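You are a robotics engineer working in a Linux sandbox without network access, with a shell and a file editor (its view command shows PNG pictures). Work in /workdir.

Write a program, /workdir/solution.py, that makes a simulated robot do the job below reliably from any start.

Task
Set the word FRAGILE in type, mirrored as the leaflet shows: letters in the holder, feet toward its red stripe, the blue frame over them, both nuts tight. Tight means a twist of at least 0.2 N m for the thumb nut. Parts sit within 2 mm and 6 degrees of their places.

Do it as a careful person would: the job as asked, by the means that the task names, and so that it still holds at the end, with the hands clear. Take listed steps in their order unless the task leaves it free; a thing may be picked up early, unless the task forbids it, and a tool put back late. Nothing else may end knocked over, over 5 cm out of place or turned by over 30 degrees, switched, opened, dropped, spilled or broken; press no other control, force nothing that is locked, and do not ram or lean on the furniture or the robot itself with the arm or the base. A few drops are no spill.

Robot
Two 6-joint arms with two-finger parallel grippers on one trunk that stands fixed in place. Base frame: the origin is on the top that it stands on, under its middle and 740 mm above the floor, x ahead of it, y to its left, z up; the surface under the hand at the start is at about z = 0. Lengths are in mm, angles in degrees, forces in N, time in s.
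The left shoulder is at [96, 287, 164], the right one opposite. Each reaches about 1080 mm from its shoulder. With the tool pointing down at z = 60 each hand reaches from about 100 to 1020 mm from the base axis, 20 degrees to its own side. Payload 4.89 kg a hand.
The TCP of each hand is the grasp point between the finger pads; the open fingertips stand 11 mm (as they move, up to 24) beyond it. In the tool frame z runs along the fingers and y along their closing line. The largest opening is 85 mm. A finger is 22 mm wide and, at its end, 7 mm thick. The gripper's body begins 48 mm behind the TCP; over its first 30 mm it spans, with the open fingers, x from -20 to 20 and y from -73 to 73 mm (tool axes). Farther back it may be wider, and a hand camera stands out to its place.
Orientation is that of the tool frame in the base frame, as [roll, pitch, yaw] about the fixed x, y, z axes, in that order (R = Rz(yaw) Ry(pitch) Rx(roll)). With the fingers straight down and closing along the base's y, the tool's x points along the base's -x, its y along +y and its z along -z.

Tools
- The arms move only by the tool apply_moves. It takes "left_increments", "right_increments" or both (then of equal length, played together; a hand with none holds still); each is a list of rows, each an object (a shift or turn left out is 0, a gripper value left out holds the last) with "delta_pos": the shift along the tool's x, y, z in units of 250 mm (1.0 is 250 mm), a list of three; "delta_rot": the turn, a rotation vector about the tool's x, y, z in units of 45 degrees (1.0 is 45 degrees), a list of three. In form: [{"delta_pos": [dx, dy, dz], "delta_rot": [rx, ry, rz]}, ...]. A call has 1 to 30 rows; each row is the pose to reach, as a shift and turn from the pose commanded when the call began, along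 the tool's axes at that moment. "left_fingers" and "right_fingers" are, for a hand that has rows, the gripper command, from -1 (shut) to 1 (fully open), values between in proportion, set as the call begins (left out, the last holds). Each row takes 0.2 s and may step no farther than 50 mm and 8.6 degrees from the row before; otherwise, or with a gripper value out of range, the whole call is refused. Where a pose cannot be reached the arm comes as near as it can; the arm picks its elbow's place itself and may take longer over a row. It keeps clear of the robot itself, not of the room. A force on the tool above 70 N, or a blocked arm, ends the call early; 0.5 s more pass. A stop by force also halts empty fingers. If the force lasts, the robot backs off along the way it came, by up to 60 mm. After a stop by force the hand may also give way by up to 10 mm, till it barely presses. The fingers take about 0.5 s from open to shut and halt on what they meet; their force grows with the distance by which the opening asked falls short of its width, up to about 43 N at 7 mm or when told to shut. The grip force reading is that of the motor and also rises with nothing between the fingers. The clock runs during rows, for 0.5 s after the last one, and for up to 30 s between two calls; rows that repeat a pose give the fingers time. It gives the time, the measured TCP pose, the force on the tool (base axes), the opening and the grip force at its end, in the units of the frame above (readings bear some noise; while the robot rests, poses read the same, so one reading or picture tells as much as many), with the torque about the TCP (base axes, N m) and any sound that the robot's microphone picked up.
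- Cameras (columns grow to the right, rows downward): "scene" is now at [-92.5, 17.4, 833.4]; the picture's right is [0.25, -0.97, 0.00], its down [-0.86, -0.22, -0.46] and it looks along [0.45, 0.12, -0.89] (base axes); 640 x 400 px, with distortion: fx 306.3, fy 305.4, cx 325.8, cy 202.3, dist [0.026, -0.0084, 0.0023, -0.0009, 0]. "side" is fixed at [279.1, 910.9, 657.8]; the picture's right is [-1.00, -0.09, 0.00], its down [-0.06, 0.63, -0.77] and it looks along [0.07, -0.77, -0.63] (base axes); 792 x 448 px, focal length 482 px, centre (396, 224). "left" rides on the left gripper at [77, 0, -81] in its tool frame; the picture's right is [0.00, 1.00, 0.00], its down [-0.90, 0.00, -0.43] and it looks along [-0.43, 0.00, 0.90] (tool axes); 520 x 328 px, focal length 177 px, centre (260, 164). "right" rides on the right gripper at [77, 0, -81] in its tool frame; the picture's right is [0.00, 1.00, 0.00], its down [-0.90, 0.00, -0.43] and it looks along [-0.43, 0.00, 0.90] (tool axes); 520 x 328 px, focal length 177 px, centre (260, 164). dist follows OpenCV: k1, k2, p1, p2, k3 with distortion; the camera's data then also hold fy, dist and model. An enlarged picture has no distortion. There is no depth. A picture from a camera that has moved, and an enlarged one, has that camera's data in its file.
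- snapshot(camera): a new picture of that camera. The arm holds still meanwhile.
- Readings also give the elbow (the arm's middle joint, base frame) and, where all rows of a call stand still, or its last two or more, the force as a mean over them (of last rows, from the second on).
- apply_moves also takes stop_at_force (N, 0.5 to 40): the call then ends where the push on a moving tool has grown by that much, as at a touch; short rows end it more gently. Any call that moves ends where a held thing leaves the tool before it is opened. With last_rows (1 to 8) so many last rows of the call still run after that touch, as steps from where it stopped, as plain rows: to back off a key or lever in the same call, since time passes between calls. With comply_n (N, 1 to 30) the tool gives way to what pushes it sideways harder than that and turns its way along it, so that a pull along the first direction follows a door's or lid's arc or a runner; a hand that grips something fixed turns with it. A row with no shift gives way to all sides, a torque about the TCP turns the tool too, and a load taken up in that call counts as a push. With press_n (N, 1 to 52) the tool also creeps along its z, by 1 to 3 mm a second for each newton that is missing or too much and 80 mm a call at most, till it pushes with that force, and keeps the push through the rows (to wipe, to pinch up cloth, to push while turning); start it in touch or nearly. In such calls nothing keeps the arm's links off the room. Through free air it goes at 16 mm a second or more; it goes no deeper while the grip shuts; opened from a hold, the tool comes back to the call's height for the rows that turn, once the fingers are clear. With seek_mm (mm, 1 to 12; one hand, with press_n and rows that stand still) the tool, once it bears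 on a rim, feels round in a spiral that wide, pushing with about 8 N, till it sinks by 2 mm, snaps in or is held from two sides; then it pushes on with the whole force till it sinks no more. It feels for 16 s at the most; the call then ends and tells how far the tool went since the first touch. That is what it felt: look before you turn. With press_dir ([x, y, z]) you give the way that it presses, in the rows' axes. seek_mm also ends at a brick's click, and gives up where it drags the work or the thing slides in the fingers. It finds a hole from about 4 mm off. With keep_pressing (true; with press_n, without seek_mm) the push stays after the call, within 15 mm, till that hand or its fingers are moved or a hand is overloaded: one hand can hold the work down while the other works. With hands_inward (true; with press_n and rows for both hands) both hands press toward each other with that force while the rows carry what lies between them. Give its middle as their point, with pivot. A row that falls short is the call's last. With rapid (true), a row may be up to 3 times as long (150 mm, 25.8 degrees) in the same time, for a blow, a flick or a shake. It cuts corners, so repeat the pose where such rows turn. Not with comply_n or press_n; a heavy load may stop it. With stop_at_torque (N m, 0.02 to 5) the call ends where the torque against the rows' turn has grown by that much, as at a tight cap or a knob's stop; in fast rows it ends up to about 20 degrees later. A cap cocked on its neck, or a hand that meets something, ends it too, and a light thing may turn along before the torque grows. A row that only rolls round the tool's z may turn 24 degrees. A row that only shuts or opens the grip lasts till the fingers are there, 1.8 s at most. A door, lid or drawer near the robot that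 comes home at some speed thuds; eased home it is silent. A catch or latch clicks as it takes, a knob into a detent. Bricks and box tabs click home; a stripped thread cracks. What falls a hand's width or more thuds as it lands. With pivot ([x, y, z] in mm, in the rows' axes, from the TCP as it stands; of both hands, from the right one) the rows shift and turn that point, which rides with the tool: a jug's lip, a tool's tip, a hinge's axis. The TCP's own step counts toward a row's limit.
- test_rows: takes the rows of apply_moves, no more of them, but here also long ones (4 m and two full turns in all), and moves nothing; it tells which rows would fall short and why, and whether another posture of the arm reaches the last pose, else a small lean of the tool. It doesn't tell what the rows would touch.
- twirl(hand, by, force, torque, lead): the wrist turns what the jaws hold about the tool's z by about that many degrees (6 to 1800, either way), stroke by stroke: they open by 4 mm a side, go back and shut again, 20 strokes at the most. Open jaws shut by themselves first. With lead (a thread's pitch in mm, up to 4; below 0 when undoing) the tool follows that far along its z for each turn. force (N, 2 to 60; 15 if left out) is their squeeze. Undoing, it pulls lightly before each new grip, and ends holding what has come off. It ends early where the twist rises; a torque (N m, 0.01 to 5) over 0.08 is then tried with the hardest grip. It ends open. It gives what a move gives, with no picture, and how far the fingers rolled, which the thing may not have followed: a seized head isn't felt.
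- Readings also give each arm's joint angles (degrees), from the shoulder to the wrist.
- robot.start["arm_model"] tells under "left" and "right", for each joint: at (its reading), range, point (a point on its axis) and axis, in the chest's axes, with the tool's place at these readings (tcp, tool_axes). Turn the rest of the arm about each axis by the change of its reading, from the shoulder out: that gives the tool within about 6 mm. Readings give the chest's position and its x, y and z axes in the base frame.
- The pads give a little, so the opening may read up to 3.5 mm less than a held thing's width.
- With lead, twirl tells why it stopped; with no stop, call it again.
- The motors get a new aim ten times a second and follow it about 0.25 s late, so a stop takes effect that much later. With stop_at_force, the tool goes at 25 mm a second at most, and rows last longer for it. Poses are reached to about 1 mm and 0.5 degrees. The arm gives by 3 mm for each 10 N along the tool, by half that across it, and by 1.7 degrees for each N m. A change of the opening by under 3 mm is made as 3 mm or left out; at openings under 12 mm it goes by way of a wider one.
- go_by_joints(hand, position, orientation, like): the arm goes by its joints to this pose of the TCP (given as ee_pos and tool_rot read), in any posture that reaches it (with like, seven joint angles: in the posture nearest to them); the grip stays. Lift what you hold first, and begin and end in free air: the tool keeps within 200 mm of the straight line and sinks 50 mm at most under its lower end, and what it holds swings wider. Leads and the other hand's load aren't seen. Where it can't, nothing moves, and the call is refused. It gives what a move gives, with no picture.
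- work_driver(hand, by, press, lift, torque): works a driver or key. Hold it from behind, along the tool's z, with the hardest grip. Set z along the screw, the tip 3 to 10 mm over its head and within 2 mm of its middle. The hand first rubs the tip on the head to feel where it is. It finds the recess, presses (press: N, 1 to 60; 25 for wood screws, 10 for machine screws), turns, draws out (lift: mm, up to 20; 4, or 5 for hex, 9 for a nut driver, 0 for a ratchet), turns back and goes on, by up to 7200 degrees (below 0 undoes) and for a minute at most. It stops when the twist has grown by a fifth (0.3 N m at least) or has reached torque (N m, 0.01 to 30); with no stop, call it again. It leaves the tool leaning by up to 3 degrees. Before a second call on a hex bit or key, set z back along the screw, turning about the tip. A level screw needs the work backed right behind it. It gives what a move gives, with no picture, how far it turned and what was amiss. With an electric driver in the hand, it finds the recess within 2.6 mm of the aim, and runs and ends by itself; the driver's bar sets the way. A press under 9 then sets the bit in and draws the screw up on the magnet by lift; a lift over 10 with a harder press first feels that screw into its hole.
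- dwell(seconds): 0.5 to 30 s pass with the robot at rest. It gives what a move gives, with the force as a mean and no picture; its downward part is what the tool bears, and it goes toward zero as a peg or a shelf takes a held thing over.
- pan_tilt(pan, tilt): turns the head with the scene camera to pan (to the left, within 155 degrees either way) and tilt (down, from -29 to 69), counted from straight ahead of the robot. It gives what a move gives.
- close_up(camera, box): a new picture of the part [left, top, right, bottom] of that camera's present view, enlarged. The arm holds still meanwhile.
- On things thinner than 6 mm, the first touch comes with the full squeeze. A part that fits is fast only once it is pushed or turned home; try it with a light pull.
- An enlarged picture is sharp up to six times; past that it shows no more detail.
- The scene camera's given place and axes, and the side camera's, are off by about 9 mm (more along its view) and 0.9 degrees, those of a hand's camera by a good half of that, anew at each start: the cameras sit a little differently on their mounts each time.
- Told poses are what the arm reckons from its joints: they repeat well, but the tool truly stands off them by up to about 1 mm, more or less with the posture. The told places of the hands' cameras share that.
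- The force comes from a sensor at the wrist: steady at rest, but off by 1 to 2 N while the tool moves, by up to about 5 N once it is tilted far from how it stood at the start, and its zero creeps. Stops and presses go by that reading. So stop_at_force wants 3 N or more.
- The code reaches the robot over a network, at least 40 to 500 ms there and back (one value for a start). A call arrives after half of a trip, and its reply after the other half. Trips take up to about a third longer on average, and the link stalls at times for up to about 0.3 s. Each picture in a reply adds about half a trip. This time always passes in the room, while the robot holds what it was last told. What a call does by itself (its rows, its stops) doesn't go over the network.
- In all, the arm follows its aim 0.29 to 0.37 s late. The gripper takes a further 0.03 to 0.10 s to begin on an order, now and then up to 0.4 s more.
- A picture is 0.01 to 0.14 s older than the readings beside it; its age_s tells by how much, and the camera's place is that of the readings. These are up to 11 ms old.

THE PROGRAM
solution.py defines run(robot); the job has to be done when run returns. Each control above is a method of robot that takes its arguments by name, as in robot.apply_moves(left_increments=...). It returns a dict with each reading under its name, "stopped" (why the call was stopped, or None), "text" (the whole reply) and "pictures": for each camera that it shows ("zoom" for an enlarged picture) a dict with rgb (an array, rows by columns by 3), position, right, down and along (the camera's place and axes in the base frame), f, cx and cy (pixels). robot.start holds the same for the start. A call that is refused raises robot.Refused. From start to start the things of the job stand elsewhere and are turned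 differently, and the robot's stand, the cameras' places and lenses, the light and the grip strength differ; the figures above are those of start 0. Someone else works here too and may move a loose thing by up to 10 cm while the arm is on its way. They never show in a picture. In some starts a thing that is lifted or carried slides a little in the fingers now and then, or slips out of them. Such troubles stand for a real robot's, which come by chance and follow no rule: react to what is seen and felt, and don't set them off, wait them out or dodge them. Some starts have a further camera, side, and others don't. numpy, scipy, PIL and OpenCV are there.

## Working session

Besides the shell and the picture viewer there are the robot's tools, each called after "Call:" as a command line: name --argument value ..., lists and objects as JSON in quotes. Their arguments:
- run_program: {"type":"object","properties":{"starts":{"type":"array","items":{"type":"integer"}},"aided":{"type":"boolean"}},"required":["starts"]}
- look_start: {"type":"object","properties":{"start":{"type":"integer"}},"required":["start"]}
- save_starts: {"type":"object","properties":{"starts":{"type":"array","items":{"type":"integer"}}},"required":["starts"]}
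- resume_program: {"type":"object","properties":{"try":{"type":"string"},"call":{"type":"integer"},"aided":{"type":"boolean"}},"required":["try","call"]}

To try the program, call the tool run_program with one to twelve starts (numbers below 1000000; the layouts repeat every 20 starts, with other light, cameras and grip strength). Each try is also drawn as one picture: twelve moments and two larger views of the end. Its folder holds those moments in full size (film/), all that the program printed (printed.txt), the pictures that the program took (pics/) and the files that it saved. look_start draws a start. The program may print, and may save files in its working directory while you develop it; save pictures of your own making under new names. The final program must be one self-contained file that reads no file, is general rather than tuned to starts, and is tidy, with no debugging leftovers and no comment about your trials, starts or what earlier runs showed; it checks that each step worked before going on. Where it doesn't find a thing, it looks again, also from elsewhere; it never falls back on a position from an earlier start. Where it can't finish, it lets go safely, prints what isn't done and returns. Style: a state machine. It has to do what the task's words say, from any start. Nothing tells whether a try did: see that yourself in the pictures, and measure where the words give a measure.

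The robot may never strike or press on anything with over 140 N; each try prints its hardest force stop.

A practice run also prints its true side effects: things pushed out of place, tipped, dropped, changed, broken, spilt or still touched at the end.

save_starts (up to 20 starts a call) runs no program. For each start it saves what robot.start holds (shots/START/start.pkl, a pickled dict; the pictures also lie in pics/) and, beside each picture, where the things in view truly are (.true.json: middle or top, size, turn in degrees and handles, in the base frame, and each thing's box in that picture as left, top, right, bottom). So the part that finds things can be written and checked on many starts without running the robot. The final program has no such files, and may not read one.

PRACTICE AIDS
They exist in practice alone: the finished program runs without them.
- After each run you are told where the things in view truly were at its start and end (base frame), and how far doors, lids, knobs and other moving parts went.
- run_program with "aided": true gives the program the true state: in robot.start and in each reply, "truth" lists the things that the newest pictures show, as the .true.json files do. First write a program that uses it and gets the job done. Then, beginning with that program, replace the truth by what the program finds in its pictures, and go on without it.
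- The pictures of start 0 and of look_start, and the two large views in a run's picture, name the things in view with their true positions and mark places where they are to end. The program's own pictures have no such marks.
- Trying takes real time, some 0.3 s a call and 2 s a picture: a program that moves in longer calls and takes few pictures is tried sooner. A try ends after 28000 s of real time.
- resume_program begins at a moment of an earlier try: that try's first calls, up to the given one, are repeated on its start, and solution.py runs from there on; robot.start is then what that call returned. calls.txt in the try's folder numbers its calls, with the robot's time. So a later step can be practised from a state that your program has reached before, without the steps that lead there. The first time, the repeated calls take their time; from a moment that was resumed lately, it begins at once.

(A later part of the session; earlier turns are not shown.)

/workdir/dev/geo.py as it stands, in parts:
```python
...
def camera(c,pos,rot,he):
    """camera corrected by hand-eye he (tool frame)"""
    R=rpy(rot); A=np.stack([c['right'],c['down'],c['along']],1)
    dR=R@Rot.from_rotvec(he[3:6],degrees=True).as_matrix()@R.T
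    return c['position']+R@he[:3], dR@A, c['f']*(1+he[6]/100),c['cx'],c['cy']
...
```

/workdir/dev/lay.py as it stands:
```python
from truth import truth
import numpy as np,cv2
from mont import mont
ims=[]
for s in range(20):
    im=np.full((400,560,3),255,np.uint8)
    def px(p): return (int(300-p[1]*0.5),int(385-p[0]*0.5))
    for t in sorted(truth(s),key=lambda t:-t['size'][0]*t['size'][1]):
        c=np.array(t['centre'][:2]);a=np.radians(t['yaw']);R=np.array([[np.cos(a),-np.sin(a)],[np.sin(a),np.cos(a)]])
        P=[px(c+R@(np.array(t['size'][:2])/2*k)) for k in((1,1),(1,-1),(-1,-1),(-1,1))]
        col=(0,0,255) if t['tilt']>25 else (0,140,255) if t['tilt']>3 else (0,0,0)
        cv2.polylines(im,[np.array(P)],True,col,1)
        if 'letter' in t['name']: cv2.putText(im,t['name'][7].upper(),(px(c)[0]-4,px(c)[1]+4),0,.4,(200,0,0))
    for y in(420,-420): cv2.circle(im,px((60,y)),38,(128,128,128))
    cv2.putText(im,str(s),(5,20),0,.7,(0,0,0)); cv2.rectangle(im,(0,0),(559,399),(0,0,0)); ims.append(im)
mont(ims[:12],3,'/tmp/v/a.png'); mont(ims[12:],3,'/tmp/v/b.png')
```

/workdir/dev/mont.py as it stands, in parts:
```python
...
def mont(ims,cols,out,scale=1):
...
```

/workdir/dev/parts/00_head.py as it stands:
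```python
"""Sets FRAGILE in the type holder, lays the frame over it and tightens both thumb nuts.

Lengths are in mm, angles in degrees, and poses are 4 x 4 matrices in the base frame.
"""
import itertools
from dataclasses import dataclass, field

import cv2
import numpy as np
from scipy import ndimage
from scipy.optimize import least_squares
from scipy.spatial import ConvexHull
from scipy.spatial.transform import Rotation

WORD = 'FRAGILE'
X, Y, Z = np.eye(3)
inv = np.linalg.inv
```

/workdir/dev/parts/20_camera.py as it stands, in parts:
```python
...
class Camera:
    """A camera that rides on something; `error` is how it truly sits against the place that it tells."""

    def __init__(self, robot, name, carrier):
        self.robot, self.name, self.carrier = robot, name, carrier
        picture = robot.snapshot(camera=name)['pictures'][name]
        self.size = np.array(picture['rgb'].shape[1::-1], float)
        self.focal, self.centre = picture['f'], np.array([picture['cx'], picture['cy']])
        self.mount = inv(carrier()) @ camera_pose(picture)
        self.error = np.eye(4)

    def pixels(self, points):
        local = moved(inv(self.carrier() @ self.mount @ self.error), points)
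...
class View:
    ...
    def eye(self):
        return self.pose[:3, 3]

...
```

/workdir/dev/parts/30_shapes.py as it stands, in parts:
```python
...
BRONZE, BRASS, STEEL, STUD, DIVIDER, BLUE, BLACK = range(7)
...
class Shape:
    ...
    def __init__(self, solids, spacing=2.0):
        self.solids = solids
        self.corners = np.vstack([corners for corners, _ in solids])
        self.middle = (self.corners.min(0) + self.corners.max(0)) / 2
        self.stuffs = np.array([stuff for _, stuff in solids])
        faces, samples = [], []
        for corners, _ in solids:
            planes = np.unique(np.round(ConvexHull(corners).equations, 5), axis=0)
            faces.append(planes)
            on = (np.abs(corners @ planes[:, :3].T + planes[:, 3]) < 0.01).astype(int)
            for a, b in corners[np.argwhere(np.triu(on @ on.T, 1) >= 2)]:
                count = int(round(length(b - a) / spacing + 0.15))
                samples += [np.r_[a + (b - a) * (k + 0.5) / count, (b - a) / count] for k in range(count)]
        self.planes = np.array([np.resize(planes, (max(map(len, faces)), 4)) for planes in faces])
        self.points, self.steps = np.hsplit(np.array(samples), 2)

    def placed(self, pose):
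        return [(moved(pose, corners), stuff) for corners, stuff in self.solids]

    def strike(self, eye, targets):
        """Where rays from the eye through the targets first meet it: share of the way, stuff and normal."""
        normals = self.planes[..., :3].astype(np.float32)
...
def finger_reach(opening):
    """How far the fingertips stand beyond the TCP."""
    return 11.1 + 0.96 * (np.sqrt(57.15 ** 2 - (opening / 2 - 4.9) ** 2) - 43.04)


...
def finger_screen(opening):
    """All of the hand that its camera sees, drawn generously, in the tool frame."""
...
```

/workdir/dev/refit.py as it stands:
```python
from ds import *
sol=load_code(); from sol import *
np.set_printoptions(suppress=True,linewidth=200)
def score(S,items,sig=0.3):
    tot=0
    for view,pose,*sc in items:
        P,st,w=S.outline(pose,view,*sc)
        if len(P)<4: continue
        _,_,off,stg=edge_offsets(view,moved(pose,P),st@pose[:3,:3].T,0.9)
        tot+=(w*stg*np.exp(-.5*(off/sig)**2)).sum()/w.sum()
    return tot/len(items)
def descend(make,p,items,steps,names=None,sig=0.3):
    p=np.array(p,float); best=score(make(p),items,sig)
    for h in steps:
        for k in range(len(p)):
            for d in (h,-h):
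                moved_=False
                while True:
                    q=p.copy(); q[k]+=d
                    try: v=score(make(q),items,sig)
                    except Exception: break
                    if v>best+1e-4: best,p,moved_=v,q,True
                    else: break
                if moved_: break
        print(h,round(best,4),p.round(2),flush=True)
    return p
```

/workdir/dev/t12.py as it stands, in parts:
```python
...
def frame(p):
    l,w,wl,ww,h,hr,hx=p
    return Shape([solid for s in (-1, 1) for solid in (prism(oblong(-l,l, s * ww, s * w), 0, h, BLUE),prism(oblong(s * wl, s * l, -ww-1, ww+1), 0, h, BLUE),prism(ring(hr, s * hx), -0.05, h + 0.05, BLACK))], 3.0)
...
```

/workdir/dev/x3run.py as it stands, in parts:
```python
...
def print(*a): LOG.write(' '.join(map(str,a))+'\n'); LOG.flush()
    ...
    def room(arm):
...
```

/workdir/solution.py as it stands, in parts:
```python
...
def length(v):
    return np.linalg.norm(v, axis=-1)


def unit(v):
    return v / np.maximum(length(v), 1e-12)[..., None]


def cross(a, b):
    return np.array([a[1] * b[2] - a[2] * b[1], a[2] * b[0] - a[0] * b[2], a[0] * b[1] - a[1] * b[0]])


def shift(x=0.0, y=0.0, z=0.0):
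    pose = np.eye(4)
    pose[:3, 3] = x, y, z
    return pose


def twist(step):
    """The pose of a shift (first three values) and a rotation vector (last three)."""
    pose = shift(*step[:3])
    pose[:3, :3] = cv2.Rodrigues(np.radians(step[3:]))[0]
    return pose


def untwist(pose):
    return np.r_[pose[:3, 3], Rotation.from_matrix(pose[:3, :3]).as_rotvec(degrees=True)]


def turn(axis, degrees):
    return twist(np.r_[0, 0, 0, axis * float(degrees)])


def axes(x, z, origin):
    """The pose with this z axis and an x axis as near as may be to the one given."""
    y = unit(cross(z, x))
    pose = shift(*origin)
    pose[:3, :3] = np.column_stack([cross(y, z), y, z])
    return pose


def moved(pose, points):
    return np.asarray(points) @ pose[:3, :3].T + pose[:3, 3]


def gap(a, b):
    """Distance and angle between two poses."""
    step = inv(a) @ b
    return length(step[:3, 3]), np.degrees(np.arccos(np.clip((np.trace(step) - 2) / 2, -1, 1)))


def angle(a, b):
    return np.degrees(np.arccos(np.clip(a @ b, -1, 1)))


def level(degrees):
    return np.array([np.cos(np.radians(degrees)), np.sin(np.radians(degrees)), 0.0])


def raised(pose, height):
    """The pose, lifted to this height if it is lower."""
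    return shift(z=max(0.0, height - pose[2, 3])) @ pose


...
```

View /tmp/v/a.png

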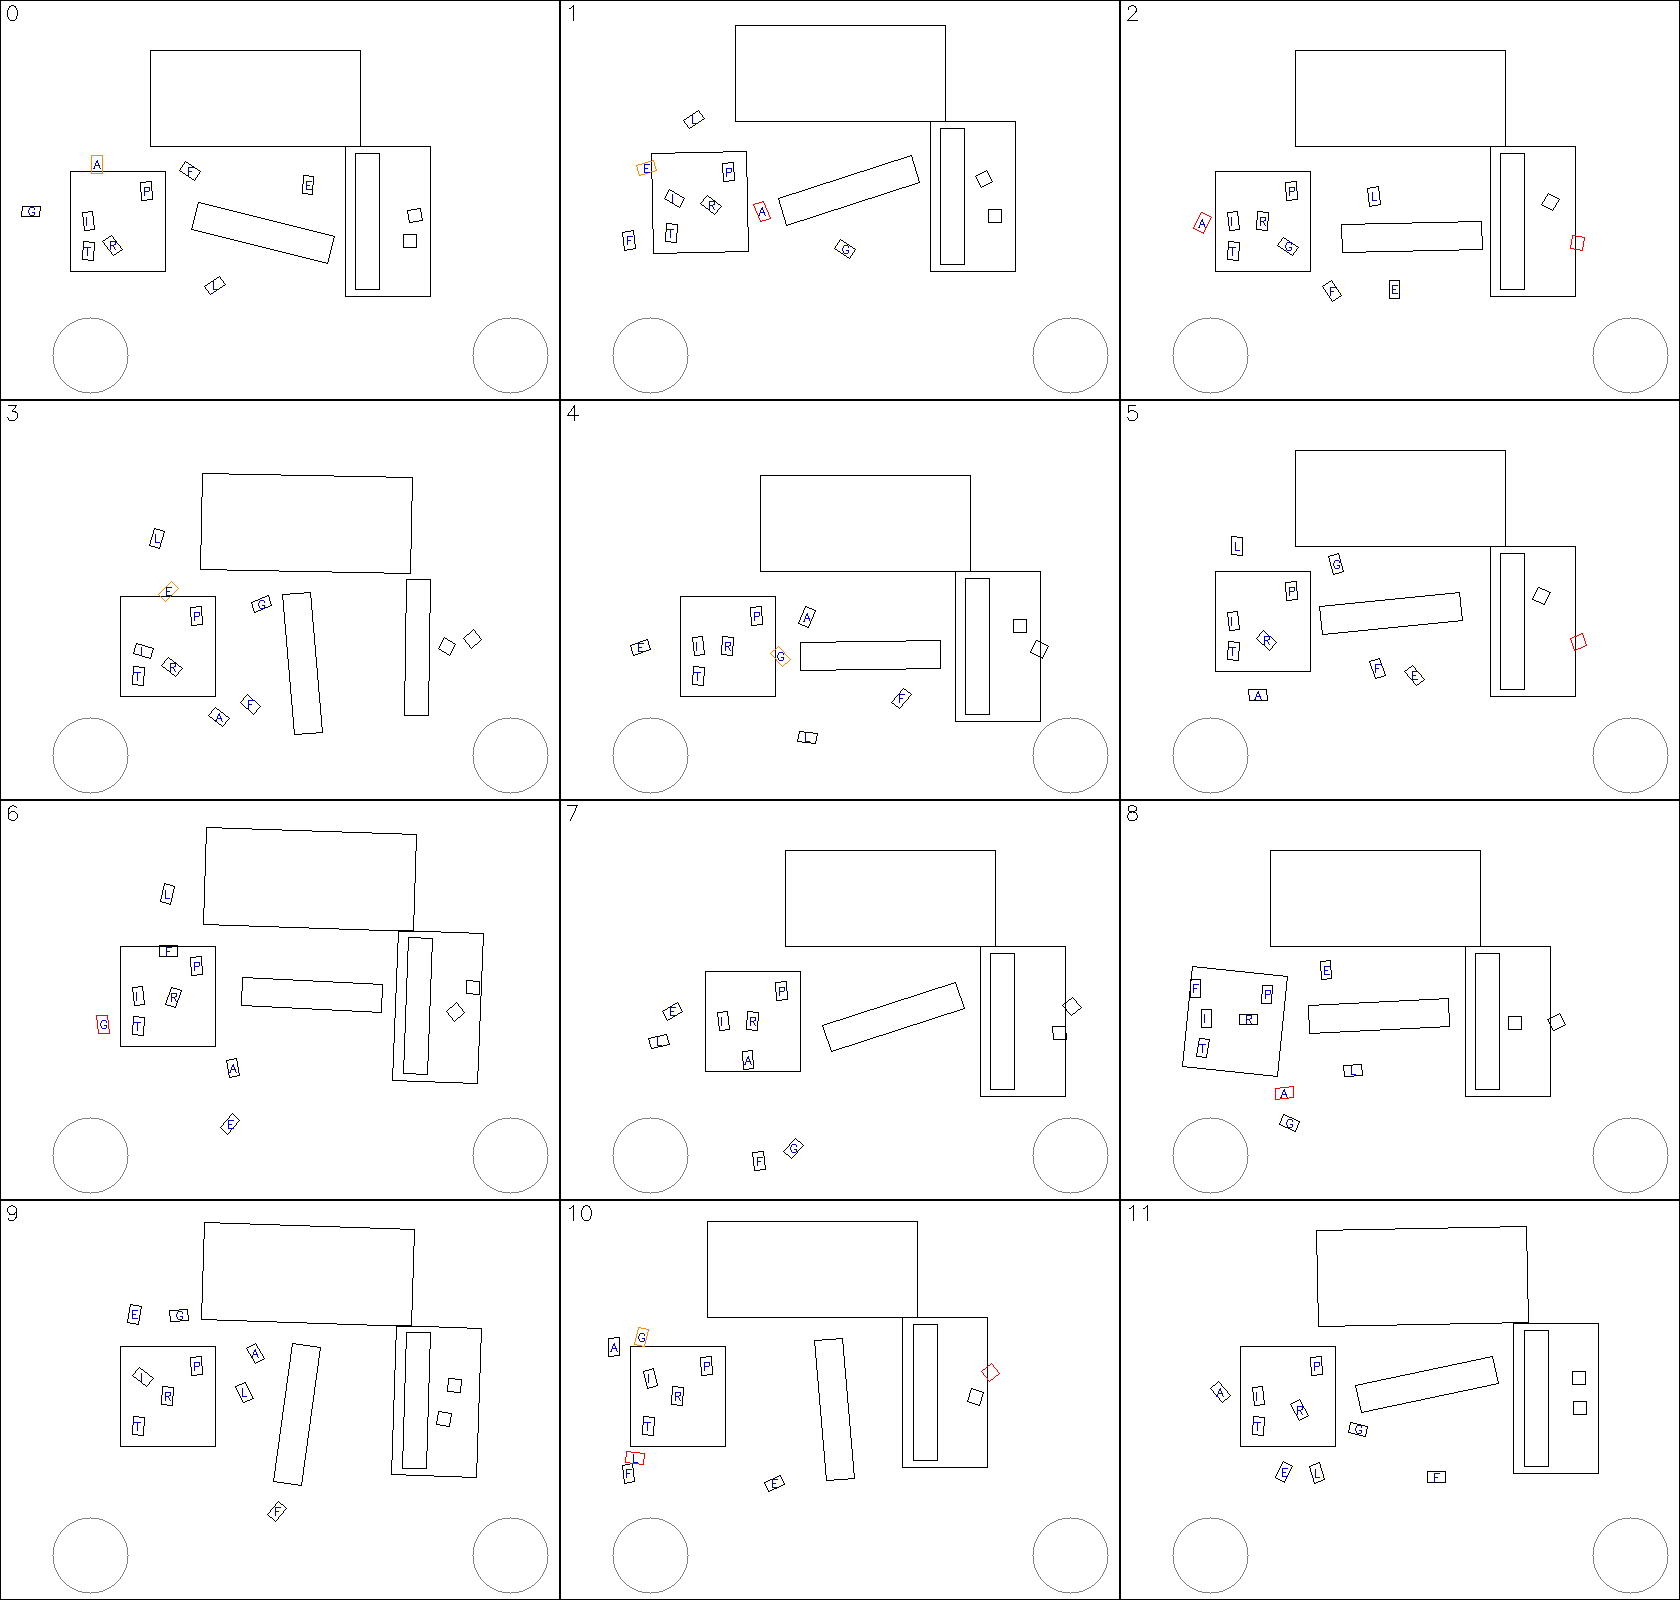

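View /tmp/v/b.png

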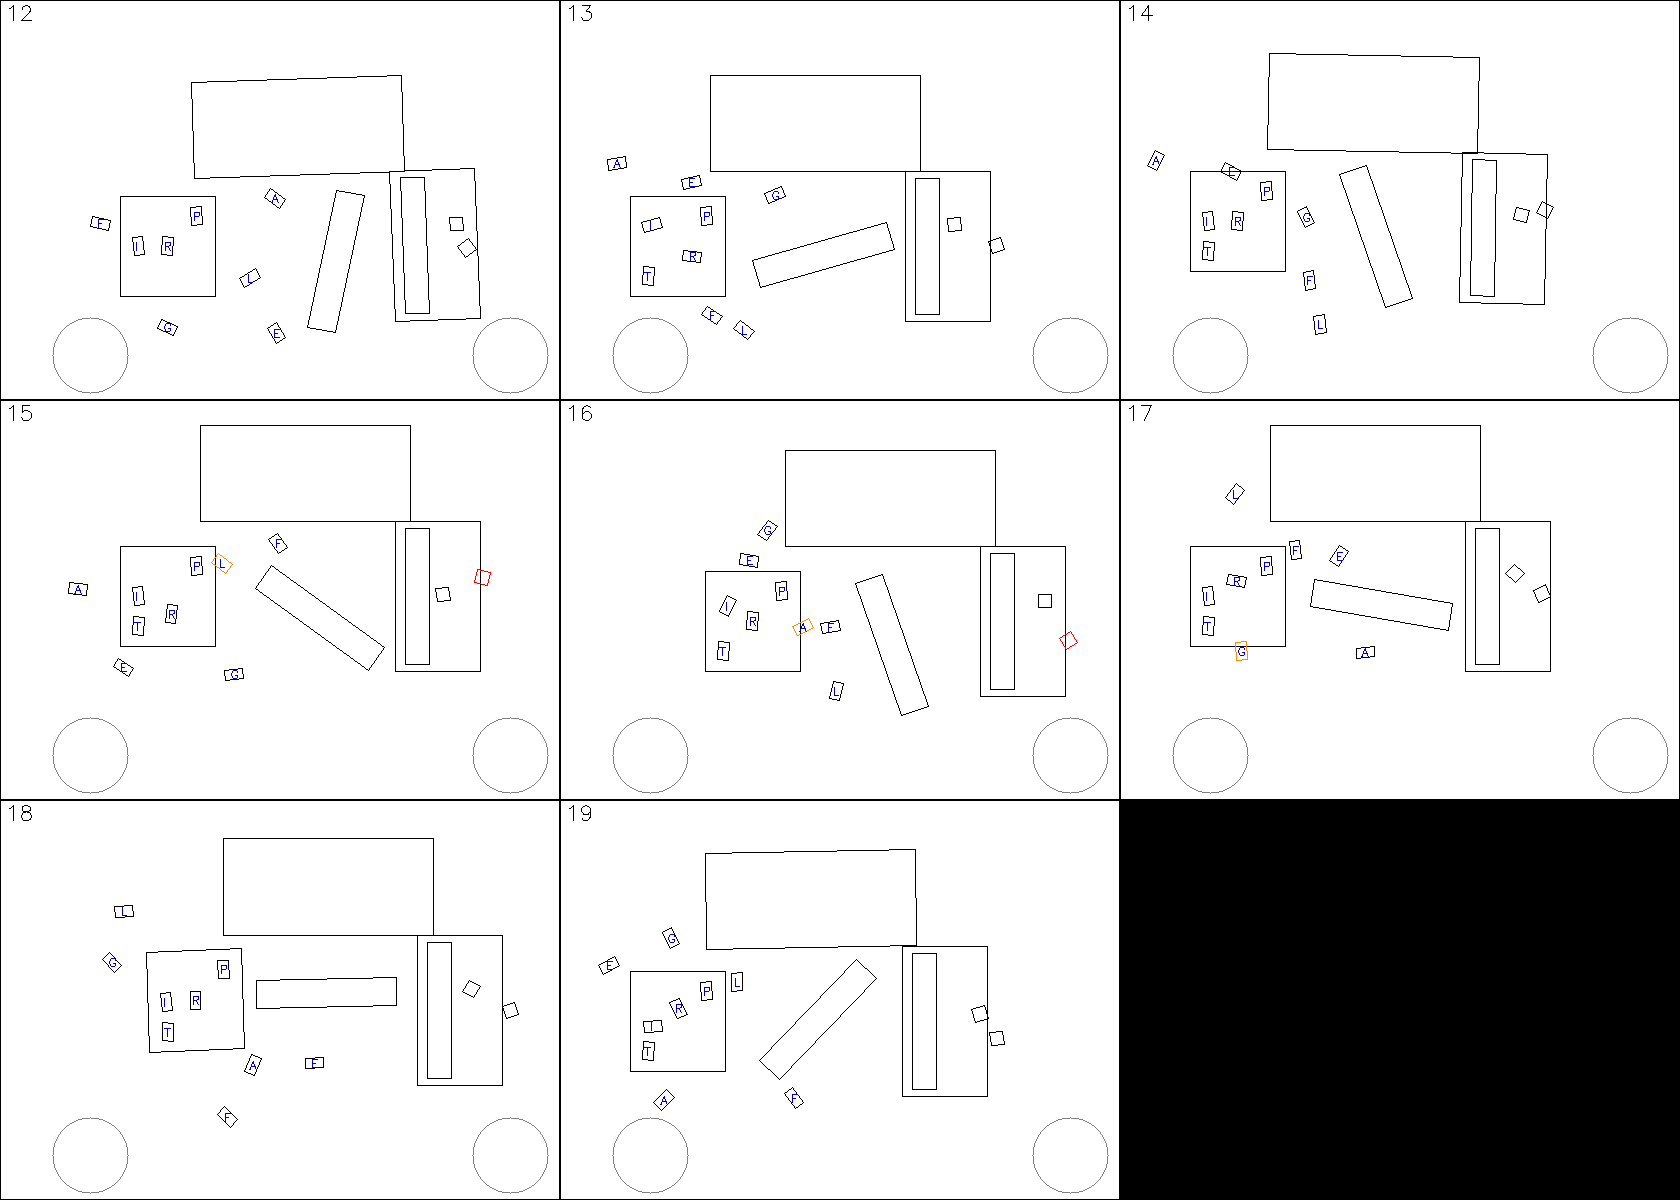

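```bash
cd /workdir/dev; cat > t14.py <<'E'
from refit import *
ims=[]
for f in('011','013'):
    S=pickle.load(open(f'/workdir/runs/{f}_start0/views.pkl','rb')); print([s['tag'] for s in S])
    seen=set()
    for s in S:
        if s['tag'] in seen or s['tag'] not in('ehover','ein','fh','fh2','nhover','non'): continue
        seen.add(s['tag']); im=s['pic']['rgb'][...,::-1].copy(); cv2.putText(im,s['tag']+str(im.shape),(4,16),0,.6,(255,255,255)); ims.append(im)
mont(ims,3,'/tmp/v/a.png')
E
rm /tmp/v/a.png; python t14.py; grep -v '^ ' /workdir/runs/013_start0/printed.txt | cut -c1-330 | head -30
```

```text
['epre', 'egrip', 'ehover', 'ein', 'fpre', 'fgrip', 'fhover', 'fin', 'rpre', 'rgrip', 'rhover', 'rin', 'apre', 'agrip', 'ahover', 'ain', 'gpre', 'ggrip', 'ghover', 'gin', 'ipre', 'igrip', 'ihover', 'iin', 'lpre', 'lgrip', 'lhover', 'lin']
['fh', 'fh1', 'fh2', 'fh3', 'fin', 'ngrip', 'nhover', 'non', 'ntw', 'ntw', 'ntw', 'ngrip', 'nhover', 'non', 'ntw', 'ntw', 'ntw']
STOP stopped in row 10 (right hand): the force on the tool changed by as much as was asked; the commanded pose now lies on the row's line, as far along as the tool got
in 230.9 [320.8, 143.9, 51.3] [-180.0, 0.1, -104.3] F [-0.4, 0.0, 0.7] M [-0.03, -0.03, 0.01] w 24.8 43.3 stopped in row 10 (right hand): the force on the tool changed by as much as was asked; the commanded pose now lies on the row's line, as far along as the tool got
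grip 242.2 [327.9, -135.1, 40.9] [-179.9, 0.1, -179.7] F [0.2, -0.1, 0.4] M [0.06, 0.16, -0.01] w 48.1 42.8 None
hover 247.1 [303.8, 73.8, 85.6] [180.0, 0.4, -104.1] F [0.1, 0.0, -1.4] M [0.04, 0.03, -0.01] w 48.1 42.6 None
STOP stopped in row 15 (right hand): the force on the tool changed by as much as was asked; the commanded pose now lies on the row's line, as far along as the tool got
in 252.1 [303.6, 74.3, 52.7] [179.8, -0.2, -104.1] F [0.0, -0.3, -1.1] M [0.09, 0.03, 0.01] w 48.1 42.7 stopped in row 15 (right hand): the force on the tool changed by as much as was asked; the commanded pose now lies on the row's line, as far along as the tool got
grip 263.8 [288.3, -219.9, 32.4] [-179.8, -0.1, -74.8] F [0.0, 0.0, 0.6] M [0.01, 0.01, -0.01] w 24.8 42.7 None
STOP stopped in row 10 (right hand): the force on the tool changed by as much as was asked; the commanded pose now lies on the row's line, as far along as the tool got
on 272.4 [273.7, -46.2, 63.6] [179.9, 0.0, -138.0] F [0.4, -0.4, -2.2] M [0.04, 0.02, -0.02] w 23.9 42.5 stopped in row 10 (right hand): the force on the tool changed by as much as was asked; the commanded pose now lies on the row's line, as far along as the tool got
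twirl 336.1 [273.7, -45.3, 62.1] [-179.6, -0.9, 72.8] F [-0.4, -0.2, 0.1] M [0.06, -0.05, 0.0] w 36.1 0.1 None
twirl 398.7 [273.4, -45.2, 58.5] [-179.7, -0.6, 73.1] F [-0.1, -0.6, -0.1] M [0.1, -0.01, -0.01] w 36.1 0.0 None
twirl 443.1 [272.5, -45.2, 55.9] [178.9, 0.7, -127.3] F [-0.3, -0.4, 0.3] M [0.07, -0.04, -0.03] w 36.8 0.0 the twist at the wrist rose to the torque asked for
grip 452.1 [338.9, -230.1, 32.8] [-179.7, -0.2, -156.3] F [-0.3, -0.4, 0.6] M [0.1, -0.01, -0.01] w 24.8 42.6 None
STOP stopped in row 10 (right hand): the force on the tool changed by as much as was asked; the commanded pose now lies on the row's line, as far along as the tool got
on 460.8 [333.9, 193.4, 64.5] [-179.9, 0.0, -125.5] F [-0.5, -1.0, -0.1] M [-0.02, 0.05, -0.01] w 24.4 42.5 stopped in row 10 (right hand): the force on the tool changed by as much as was asked; the commanded pose now lies on the row's line, as far along as the tool got
twirl 524.7 [333.6, 193.1, 63.8] [180.0, -1.0, 84.4] F [-0.3, -0.5, -0.1] M [0.09, -0.03, -0.01] w 37.3 0.0 None
twirl 587.8 [333.4, 192.6, 61.5] [-179.8, -0.7, 84.4] F [-0.7, -0.3, -0.1] M [0.06, -0.07, -0.04] w 36.1 0.1 None
twirl 623.7 [333.5, 192.9, 60.5] [179.3, 0.4, -158.9] F [-0.5, 0.0, 0.0] M [-0.01, -0.06, -0.01] w 36.1 0.0 the twist at the wrist rose to the torque asked for
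```

View /tmp/v/a.png

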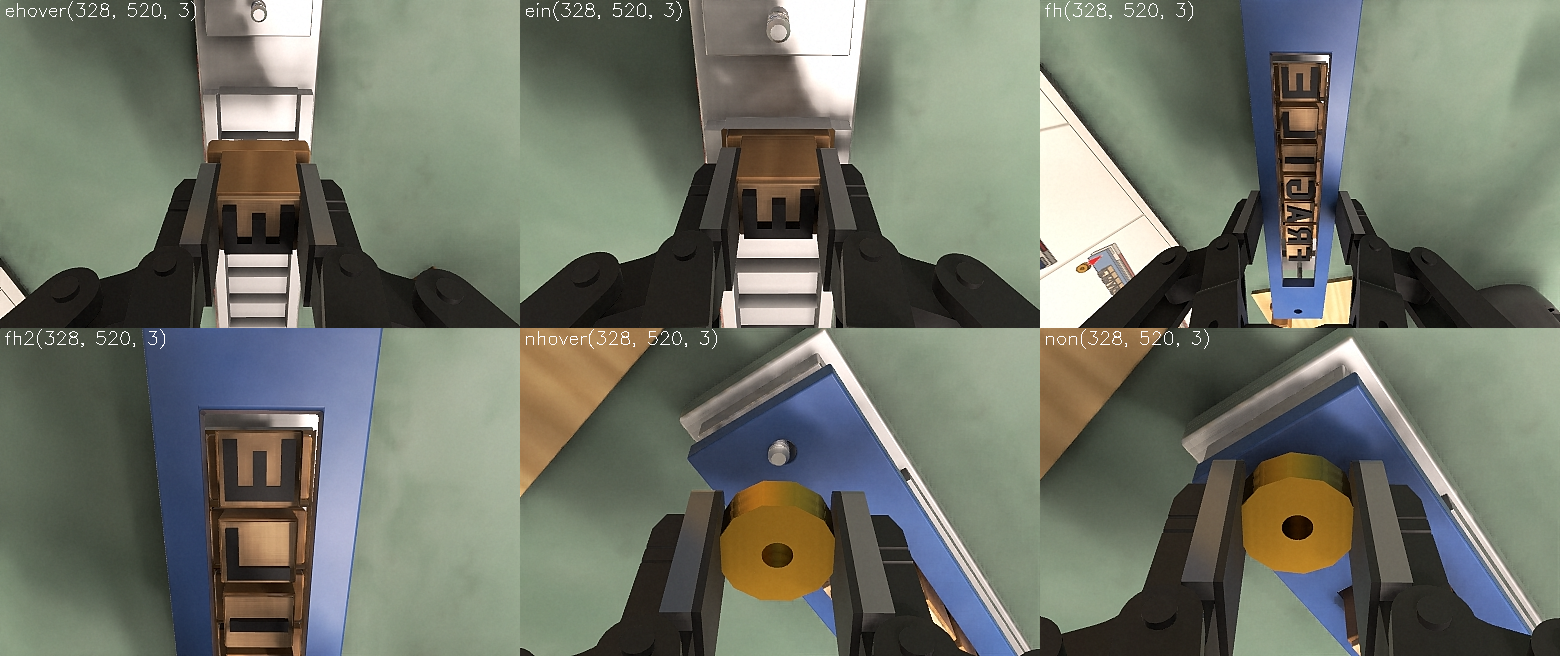

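```bash
cd /workdir/dev
python - <<'E'
import re
def sub(f,a,b):
    s=open('parts/'+f).read(); assert a in s,(f,a); open('parts/'+f,'w').write(s.replace(a,b,1))
sub('00_head.py',"from scipy.optimize import least_squares\n","")
sub('00_head.py',"from dataclasses import dataclass, field\n","from dataclasses import dataclass\nfrom enum import Enum\n")
sub('00_head.py',"inv = np.linalg.inv\n",'''inv = np.linalg.inv


class Setback(Exception):
    """A step didn't work."""
''')
sub('20_camera.py','''    def __init__(self, robot, name, carrier):
        self.robot, self.name, self.carrier = robot, name, carrier
''','''    def __init__(self, robot, name, carrier, spread):
        self.robot, self.name, self.carrier, self.spread = robot, name, carrier, spread
''')
sub('20_camera.py','''        self.error = np.eye(4)

''','''        self.error, self.calibrated = np.eye(4), False

''')
sub('30_shapes.py','''        self.points, self.steps = np.hsplit(np.array(samples), 2)
''','''        self.points, self.steps = np.hsplit(np.array(samples), 2)

    def boxes(self, pose, radius=0.0):
        """Its solids as blocks for a Room."""
        return [(pose @ shift(*(corners.max(0) + corners.min(0)) / 2), np.ptp(corners, axis=0) / 2, radius)
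                for corners, stuff in self.solids if stuff not in (BLACK, DIVIDER)]
''')
E
cat > parts/50_arm.py <<'E'
# ---------------------------------------------------------------- the arms

UPPER_ARM, FOREARM, WRIST_LINK, WRIST_OFFSET, HAND_LENGTH = 425.0, 392.0, 100.0, 134.0, 242.0
OPEN = 85.0
SAFE_HEIGHT = 360.0
FINGER = ((0, 8, 7), (4, 11, 7), (9, 11, 9), (16, 12, 13), (26, 12, 16), (38, 14, 22), (50, 20, 34), (62, 20, 40))
HAND = [(0, y, -66, 24) for y in (-48, -24, 0, 24, 48)] + [(0, 0, z, 46) for z in (-105, -145, -190)] + [
    (82, 0, -96, 34), (-42, 0, -105, 28)]


def hand_balls(opening):
    """The hand as balls (x, y, z, radius) in the tool frame."""
    fingers = [(x * wide, side * (opening / 2 + y * thick), finger_reach(opening) - back, 0)
               for back, wide, thick in FINGER for x in (-1, 0, 1) for y in (0, 0.5, 1) for side in (-1, 1)]
    return np.array(fingers + HAND, float)


class Room:
    """Obstacles as rounded boxes: (pose, half sizes, radius)."""

    def __init__(self, blocks):
        back = inv(np.array([pose for pose, _, _ in blocks]))
        self.turns, self.shifts = back[:, :3, :3], back[:, :3, 3:]
        self.halves = np.array([half for _, half, _ in blocks], float)[..., None]
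        self.radii = np.array([radius for _, _, radius in blocks], float)[:, None]

    def clearance(self, balls):
        out = np.abs(self.turns @ balls[:, :3].T + self.shifts) - self.halves
        distance = np.sqrt((np.maximum(out, 0) ** 2).sum(1)) + np.minimum(out.max(1), 0)
        return (distance - self.radii - balls[:, 3]).min()


class Link:
    """The robot and its latest readings."""

    def __init__(self, robot):
        self.robot, self.reading = robot, robot.start

    def call(self, control, **arguments):
        self.reading = getattr(self.robot, control)(**arguments)
        return self.reading['stopped']


class Arm:
    def __init__(self, link, name):
        self.link, self.name = link, name
        self.side = 1 if name == 'right' else -1
        start = link.robot.start
        self.shoulder = np.add(start['arm_model'][name]['point'][0], start['chest position'])
        self.aim = self.pose
        self.parking = self.tucked(-150 * self.side)
        self.camera = Camera(link.robot, name, lambda: self.pose, (5, 5, 5, 0.6, 0.6, 0.6))

    @property
    def pose(self):
        pose = shift(*self.link.reading[self.name + '_ee_pos'])
        pose[:3, :3] = Rotation.from_euler('xyz', self.link.reading[self.name + '_tool_rot'], degrees=True).as_matrix()
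        return pose

    @property
    def opening(self):
        return self.link.reading[self.name + '_width']

    @property
    def force(self):
        return np.array(self.link.reading[self.name + '_wrist_force'])

    @property
    def parked(self):
        return gap(self.aim, self.parking)[0] < 20

    def plane(self, place, along):
        """The wrist's centre, the heading of the arm's plane and the direction of the wrist link in it."""
        wrist = place - HAND_LENGTH * along
        x, y, _ = wrist - self.shoulder
        heading = np.degrees(np.arctan2(y, x) - self.side * np.arcsin(min(WRIST_OFFSET / np.hypot(x, y), 1)))
        return wrist, heading, unit(cross(along, level(heading + 90)))

    def roll(self, pose):
        """The angle of the last joint."""
        link = self.plane(pose[:3, 3], pose[:3, 2])[2]
        return np.degrees(np.arctan2(link @ pose[:3, 1], -link @ pose[:3, 0]))

    def rolled(self, place, along, roll):
        return axes(-self.plane(place, along)[2], along, place) @ turn(Z, roll)

    def tucked(self, heading):
        """A high pose near the arm's base, in which it can swing round freely."""
        place = self.shoulder + 380 * level(heading) + self.side * WRIST_OFFSET * level(heading + 90)
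        return self.rolled(np.r_[place[:2], SAFE_HEIGHT], -Z, 0)

    def posture(self, pose):
        """The wrist's centre, heading, the forearm's end in the arm's plane and its distance from the shoulder."""
        wrist, heading, link = self.plane(pose[:3, 3], pose[:3, 2])
        end = wrist - WRIST_LINK * link - self.side * WRIST_OFFSET * level(heading + 90)
        return wrist, heading, end, length(end - self.shoulder)

    def strain(self, pose):
        """How awkward a pose is for this arm; infinite where it is out of reach."""
        _, heading, end, stretch = self.posture(pose)
        lean, roll = angle(pose[:3, 2], -Z), abs(self.roll(pose))
        behind = (end - self.shoulder) @ level(heading) < 20
        if behind or not 162 < stretch < 800 or lean > 66 or roll > 169 or abs(heading) > 165:
            return np.inf
        return (lean / 30) ** 2 + max(0, 215 - stretch) / 25 + max(0, stretch - 740) / 30 + max(0, roll - 150) / 20

    def link_balls(self, pose):
        """Wrist and forearm, and the upper arm, as balls in the base frame."""
        wrist, heading, end, stretch = self.posture(pose)
        along, aside = (end - self.shoulder) / stretch, level(heading + 90)
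        run = np.clip((stretch ** 2 + UPPER_ARM ** 2 - FOREARM ** 2) / (2 * stretch), 0, UPPER_ARM)
        elbow = self.shoulder + run * along + np.sqrt(UPPER_ARM ** 2 - run ** 2) * cross(along, aside)
        offset = self.side * WRIST_OFFSET * aside
        lower = np.vstack([wrist, end + offset, np.linspace(end, elbow, 7)])
        upper = np.linspace(self.shoulder, elbow, 7) + offset
        return np.c_[lower, np.full(9, 55)], np.c_[upper, np.full(7, 66)]

    def balls(self, pose, hand):
        return np.vstack([np.c_[moved(pose, hand[:, :3]), hand[:, 3]], self.link_balls(pose)[0]])

    def path(self, start, end, arc=False, step=45.0):
        """Poses for rows from one pose to another, straight or round the arm's base, within the wrist's range."""
        rolls = self.roll(start), self.roll(end)
        polar = [np.log(complex(*(pose[:3, 3] - self.shoulder)[:2])) for pose in (start, end)]
        steady = gap(start, end)[1] < 20 and abs(rolls[1] - rolls[0]) < 90 and not arc
        rotation = untwist(inv(start) @ end) * [0, 0, 0, 1, 1, 1]

        def at(share):
            between = start + share * (end - start)
            place = between[:3, 3]
            if steady:
                return shift(*(place - start[:3, 3])) @ start @ twist(share * rotation)
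            if arc:
                spot = np.exp(polar[0] + share * (polar[1] - polar[0]))
                place[:2] = self.shoulder[:2] + [spot.real, spot.imag]
            return self.rolled(place, unit(between[:3, 2]), rolls[0] + share * (rolls[1] - rolls[0]))

        shares = np.linspace(0, 1, 2 if steady else 17)
        samples = [at(share) for share in shares]
        rows = np.cumsum([0] + [max(*np.divide(gap(a, b), (step, 7.6)), 1e-6) for a, b in zip(samples, samples[1:])])
        count = int(np.ceil(rows[-1]))
        return [at(share) for share in np.interp(np.arange(1, count + 1) / count * rows[-1], rows, shares)]

    def legs(self, corners, arcs=()):
        return [self.path(a, b, k in arcs) for k, (a, b) in enumerate(zip(corners, corners[1:])) if max(gap(a, b)) > 0.01]

    def high_road(self, start, end):
        """Legs that rise, draw the hand in, swing it round and reach out again."""
        start_in, end_in = (self.tucked(self.posture(pose)[1]) for pose in (start, end))
        return self.legs([start, raised(start, SAFE_HEIGHT), start_in, end_in, raised(end, SAFE_HEIGHT), end], [2])

    def route(self, start, end, room, hand):
        """The lowest clear way between two poses as a list of legs, or None."""
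        margin = min(14, room.clearance(self.balls(start, hand)) - 2, room.clearance(self.balls(end, hand)) - 2)
        ways = (self.legs([start, raised(start, height), raised(end, height), end], arcs)
                for height in (0, 110, 150, 210, 290, SAFE_HEIGHT) for arcs in ([], [1]))
        for legs in itertools.chain(ways, [self.high_road(start, end)]):
            poses = [start] + sum(legs, [])
            halves = [shift(*(b - a)[:3, 3] / 2) @ a for a, b in zip(poses, poses[1:])]
            if all(np.isfinite(self.strain(pose)) for pose in poses[2:]) and all(
                    room.clearance(self.balls(pose, hand)) >= margin for pose in poses[1:] + halves[1:-1]):
                return legs
        return None

    def rows(self, poses):
        rows, rotation = [], np.zeros(3)
        for pose in poses:
            step = untwist(inv(self.aim) @ pose)
            rotation = min((step[3:], step[3:] - 360 * unit(step[3:])), key=lambda way: length(way - rotation))
            rows.append({'delta_pos': (step[:3] / 250).tolist(), 'delta_rot': (rotation / 45).tolist()})
        return {self.name + '_increments': rows}

    def can_follow(self, legs):
        """Asks the robot whether it gets through these legs without meeting itself."""
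        stride = sum(map(len, legs)) // (29 - len(legs)) + 1
        poses = [pose for leg in legs for pose in leg[::-stride][::-1]]
        try:
            return not poses or 'every row is in reach' in self.link.robot.test_rows(**self.rows(poses))['text']
        except self.link.robot.Refused:
            return False

    def settle(self, aim):
        """Keeps track of the commanded pose, from which the rows count and which the readings only round."""
        step = untwist(inv(aim) @ self.pose)
        step[:3] *= 1 if length(step[:3]) > 1.3 else 0.3
        step[3:] *= 1 if length(step[3:]) > 0.8 else 0.3
        self.aim = aim @ twist(step)

    def play(self, poses, **options):
        """Plays the poses as rows; gives the reason if the robot stopped early."""
        for first in range(0, len(poses), 20):
            part = poses[first:first + 20]
            stopped = self.link.call('apply_moves', **self.rows(part), **options)
            self.settle(part[-1])
            if stopped or gap(self.pose, part[-1])[0] > 15:
                return stopped or 'it fell short'
        return None

    def follow(self, legs):
        for leg in legs:
            stopped = self.play(leg)
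            if stopped:
                raise Setback(f'the {self.name} arm stopped: {stopped}')

    def go(self, pose, step=45.0):
        self.follow([self.path(self.aim, pose, step=step)])

    def feel(self, pose, step, force):
        """Moves toward a pose till the hand meets something; tells whether it did."""
        return bool(self.play(self.path(self.aim, pose, step=step), stop_at_force=force))

    def set_fingers(self, opening):
        if abs(opening - self.opening) > 2:
            self.play([self.aim] * 3, **{self.name + '_fingers': opening / 42.5 - 1})

    def look(self, point, zoom):
        view = self.camera.look(point, zoom)
        view.screens = [(finger_screen(self.opening), view.tool)]
        return view

    def viewpoints(self, target, distance, side=None):
        """Poses from which the camera sees a target, the best first: from above, or from the side given."""
        options = []
        for yaw, lean, off_axis in itertools.product(range(0, 360, 15), (0, -20, 20), (15, 30, 40)):
            pose = axes(level(yaw), -Z, (0, 0, 0)) @ turn(Y, lean)
            sight = pose[:3, :3] @ turn(Y, -off_axis)[:3, 2]
            pose[:3, 3] = target - distance * sight - moved(pose, self.camera.mount[:3, 3])
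            cost = self.strain(pose) + abs(self.roll(pose) - self.roll(self.aim)) / 300 + abs(off_axis - 22) / 30
            options.append((cost + (0 if side is None else angle(-sight, side) / 8), pose))
        return sorted((option for option in options if np.isfinite(option[0])), key=lambda option: option[0])


E
grep -n "can_follow" -A8 x3run.py | head -5; grep -n "test_rows" -r /workdir/runs/016_start100/solution.py | cut -c1-200
```

```text
50:        if not arm.can_follow(sum(legs,[])): ps=sum(legs,[]); print('refused',arm.name,np.round(T[:3,3]),round(arm.posture(T)[3]),round(angle(T[:3,2],-Z)),robot.test_rows(**arm.rows(ps[::-1][::len(ps)//24+1][::-1]))['text']); return False
51-        for leg in legs:
52-            s=arm.follow(leg)
53-            if s: print('STOP',s)
54-        print('   dev',np.round(gap(T,arm.pose),2),np.round(gap(T,arm.aim),2))
277:            return 'every row is in reach' in self.link.robot.test_rows(**self.rows(chosen))
371:        if not arm.can_follow(sum(legs,[])): ps=sum(legs,[]); print('refused',arm.name,np.round(T[:3,3]),round(arm.posture(T)[3]),round(angle(T[:3,2],-Z)),robot.test_rows(**arm.rows(ps[::-1][::len
```

```bash
cd /workdir; grep -h refused runs/01[456]*/log.txt | cut -c1-400 | head -8; grep -n "test_rows" runs/015_start101/solution.py runs/014_start101/solution.py | cut -c1-220; cat runs/015_start101/printed.txt | cut -c1-400 | head; cat runs/016_start112/printed.txt | tail -5 | cut -c1-300;  head -12 runs/016_start100/calls.txt | cut -c1-200; ls runs/016_start100/pics | head -5; cat runs/016_start100/pics/$(ls runs/016_start100/pics | grep json | tail -1)
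```

```text
refused left [180. 324. 112.] 219 20 left hand would fall short: row 5 (row 5: the arm would meet the robot's body; short by 25.0 mm and 7.0 degrees; no clear posture reaches the last pose from here; it does with the tool turned by [7.0, -12.0, -5.0] degrees about the base axes)
refused left [180. 324. 112.] 224 20 left hand would fall short: row 6, 7 (row 6: the arm would meet the robot's body; short by 14.0 mm and 6.0 degrees; no clear posture reaches the last pose from here; it does with the tool turned by [10.0, -10.0, -5.0] degrees about the base axes)
refused left [232. 354.  90.] 217 20 left hand would fall short: row 8, 9 (row 8: the arm would meet the robot's body; short by 6.0 mm and 6.0 degrees; no clear posture reaches the last pose from here; it does with the tool turned by [-7.0, 13.0, 0.0] degrees about the base axes)
runs/015_start101/solution.py:274:            return 'every row is in reach' in self.link.robot.test_rows(**self.rows(chosen))['text']
runs/015_start101/solution.py:329:            try: r=robot.test_rows(**rows); print(roll,unwrap,r['text'][:260],[k for k in r])
runs/014_start101/solution.py:274:            return 'every row is in reach' in self.link.robot.test_rows(**self.rows(chosen))['text']
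60 0 left hand would fall short: row 13, 14, 15, 16 (row 13: joint 6 at its end (1 is at the shoulder); short by 33.0 mm and 131.0 degrees; another posture of the arm reaches the last pose) ['stopped', 'text', 'left hand would fall short', 'truth', 'pictures']
60 1 every row is in reach ['stopped', 'text', 'every row is in reach', 'truth', 'pictures']
120 0 left hand would fall short: row 13, 14, 15, 16, 17, 18, 19, 20 (row 13: joint 6 at its end (1 is at the shoulder); short by 22.0 mm and 104.0 degrees; another posture of the arm reaches the last pose) ['stopped', 'text', 'left hand would fall short', 'truth', 'pictures']
120 1 every row is in reach ['stopped', 'text', 'every row is in reach', 'truth', 'pictures']
160 0 left hand would fall short: row 13, 14, 15, 16, 17, 18, 19, 20, 21, 22, 23 (row 13: joint 6 at its end (1 is at the shoulder); short by 18.0 mm and 93.0 degrees; another posture of the arm reaches the last pose) ['stopped', 'text', 'left hand would fall short', 'truth', 'pictures']
160 1 every row is in reach ['stopped', 'text', 'every row is in reach', 'truth', 'pictures']
-160 0 every row is in reach ['stopped', 'text', 'every row is in reach', 'truth', 'pictures']
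-160 1 every row is in reach ['stopped', 'text', 'every row is in reach', 'truth', 'pictures']
    return self._answer()
           ~~~~~~~~~~~~^^
Refused: row 1 steps farther than a row can; nothing moved
1 0.1 s snapshot
2 0.2 s snapshot
3 5.0 s apply_moves
4 8.1 s apply_moves
5 9.4 s pan_tilt
6 9.5 s snapshot
7 9.7 s snapshot
8 9.9 s close_up
9 10.0 s close_up
10 10.2 s close_up
11 10.4 s close_up
12 10.5 s close_up
000_left.json
000_left.png
000_right.json
000_right.png
000_scene.json
{"position": [410.9, -58.2, 185.9], "right": [-0.9651, -0.2619, 0.0058], "down": [-0.2345, 0.8737, 0.4264], "along": [-0.1167, 0.4101, -0.9045], "f": 424.5, "cx": 259.9, "cy": 241.1, "age_s": 0.031}
```

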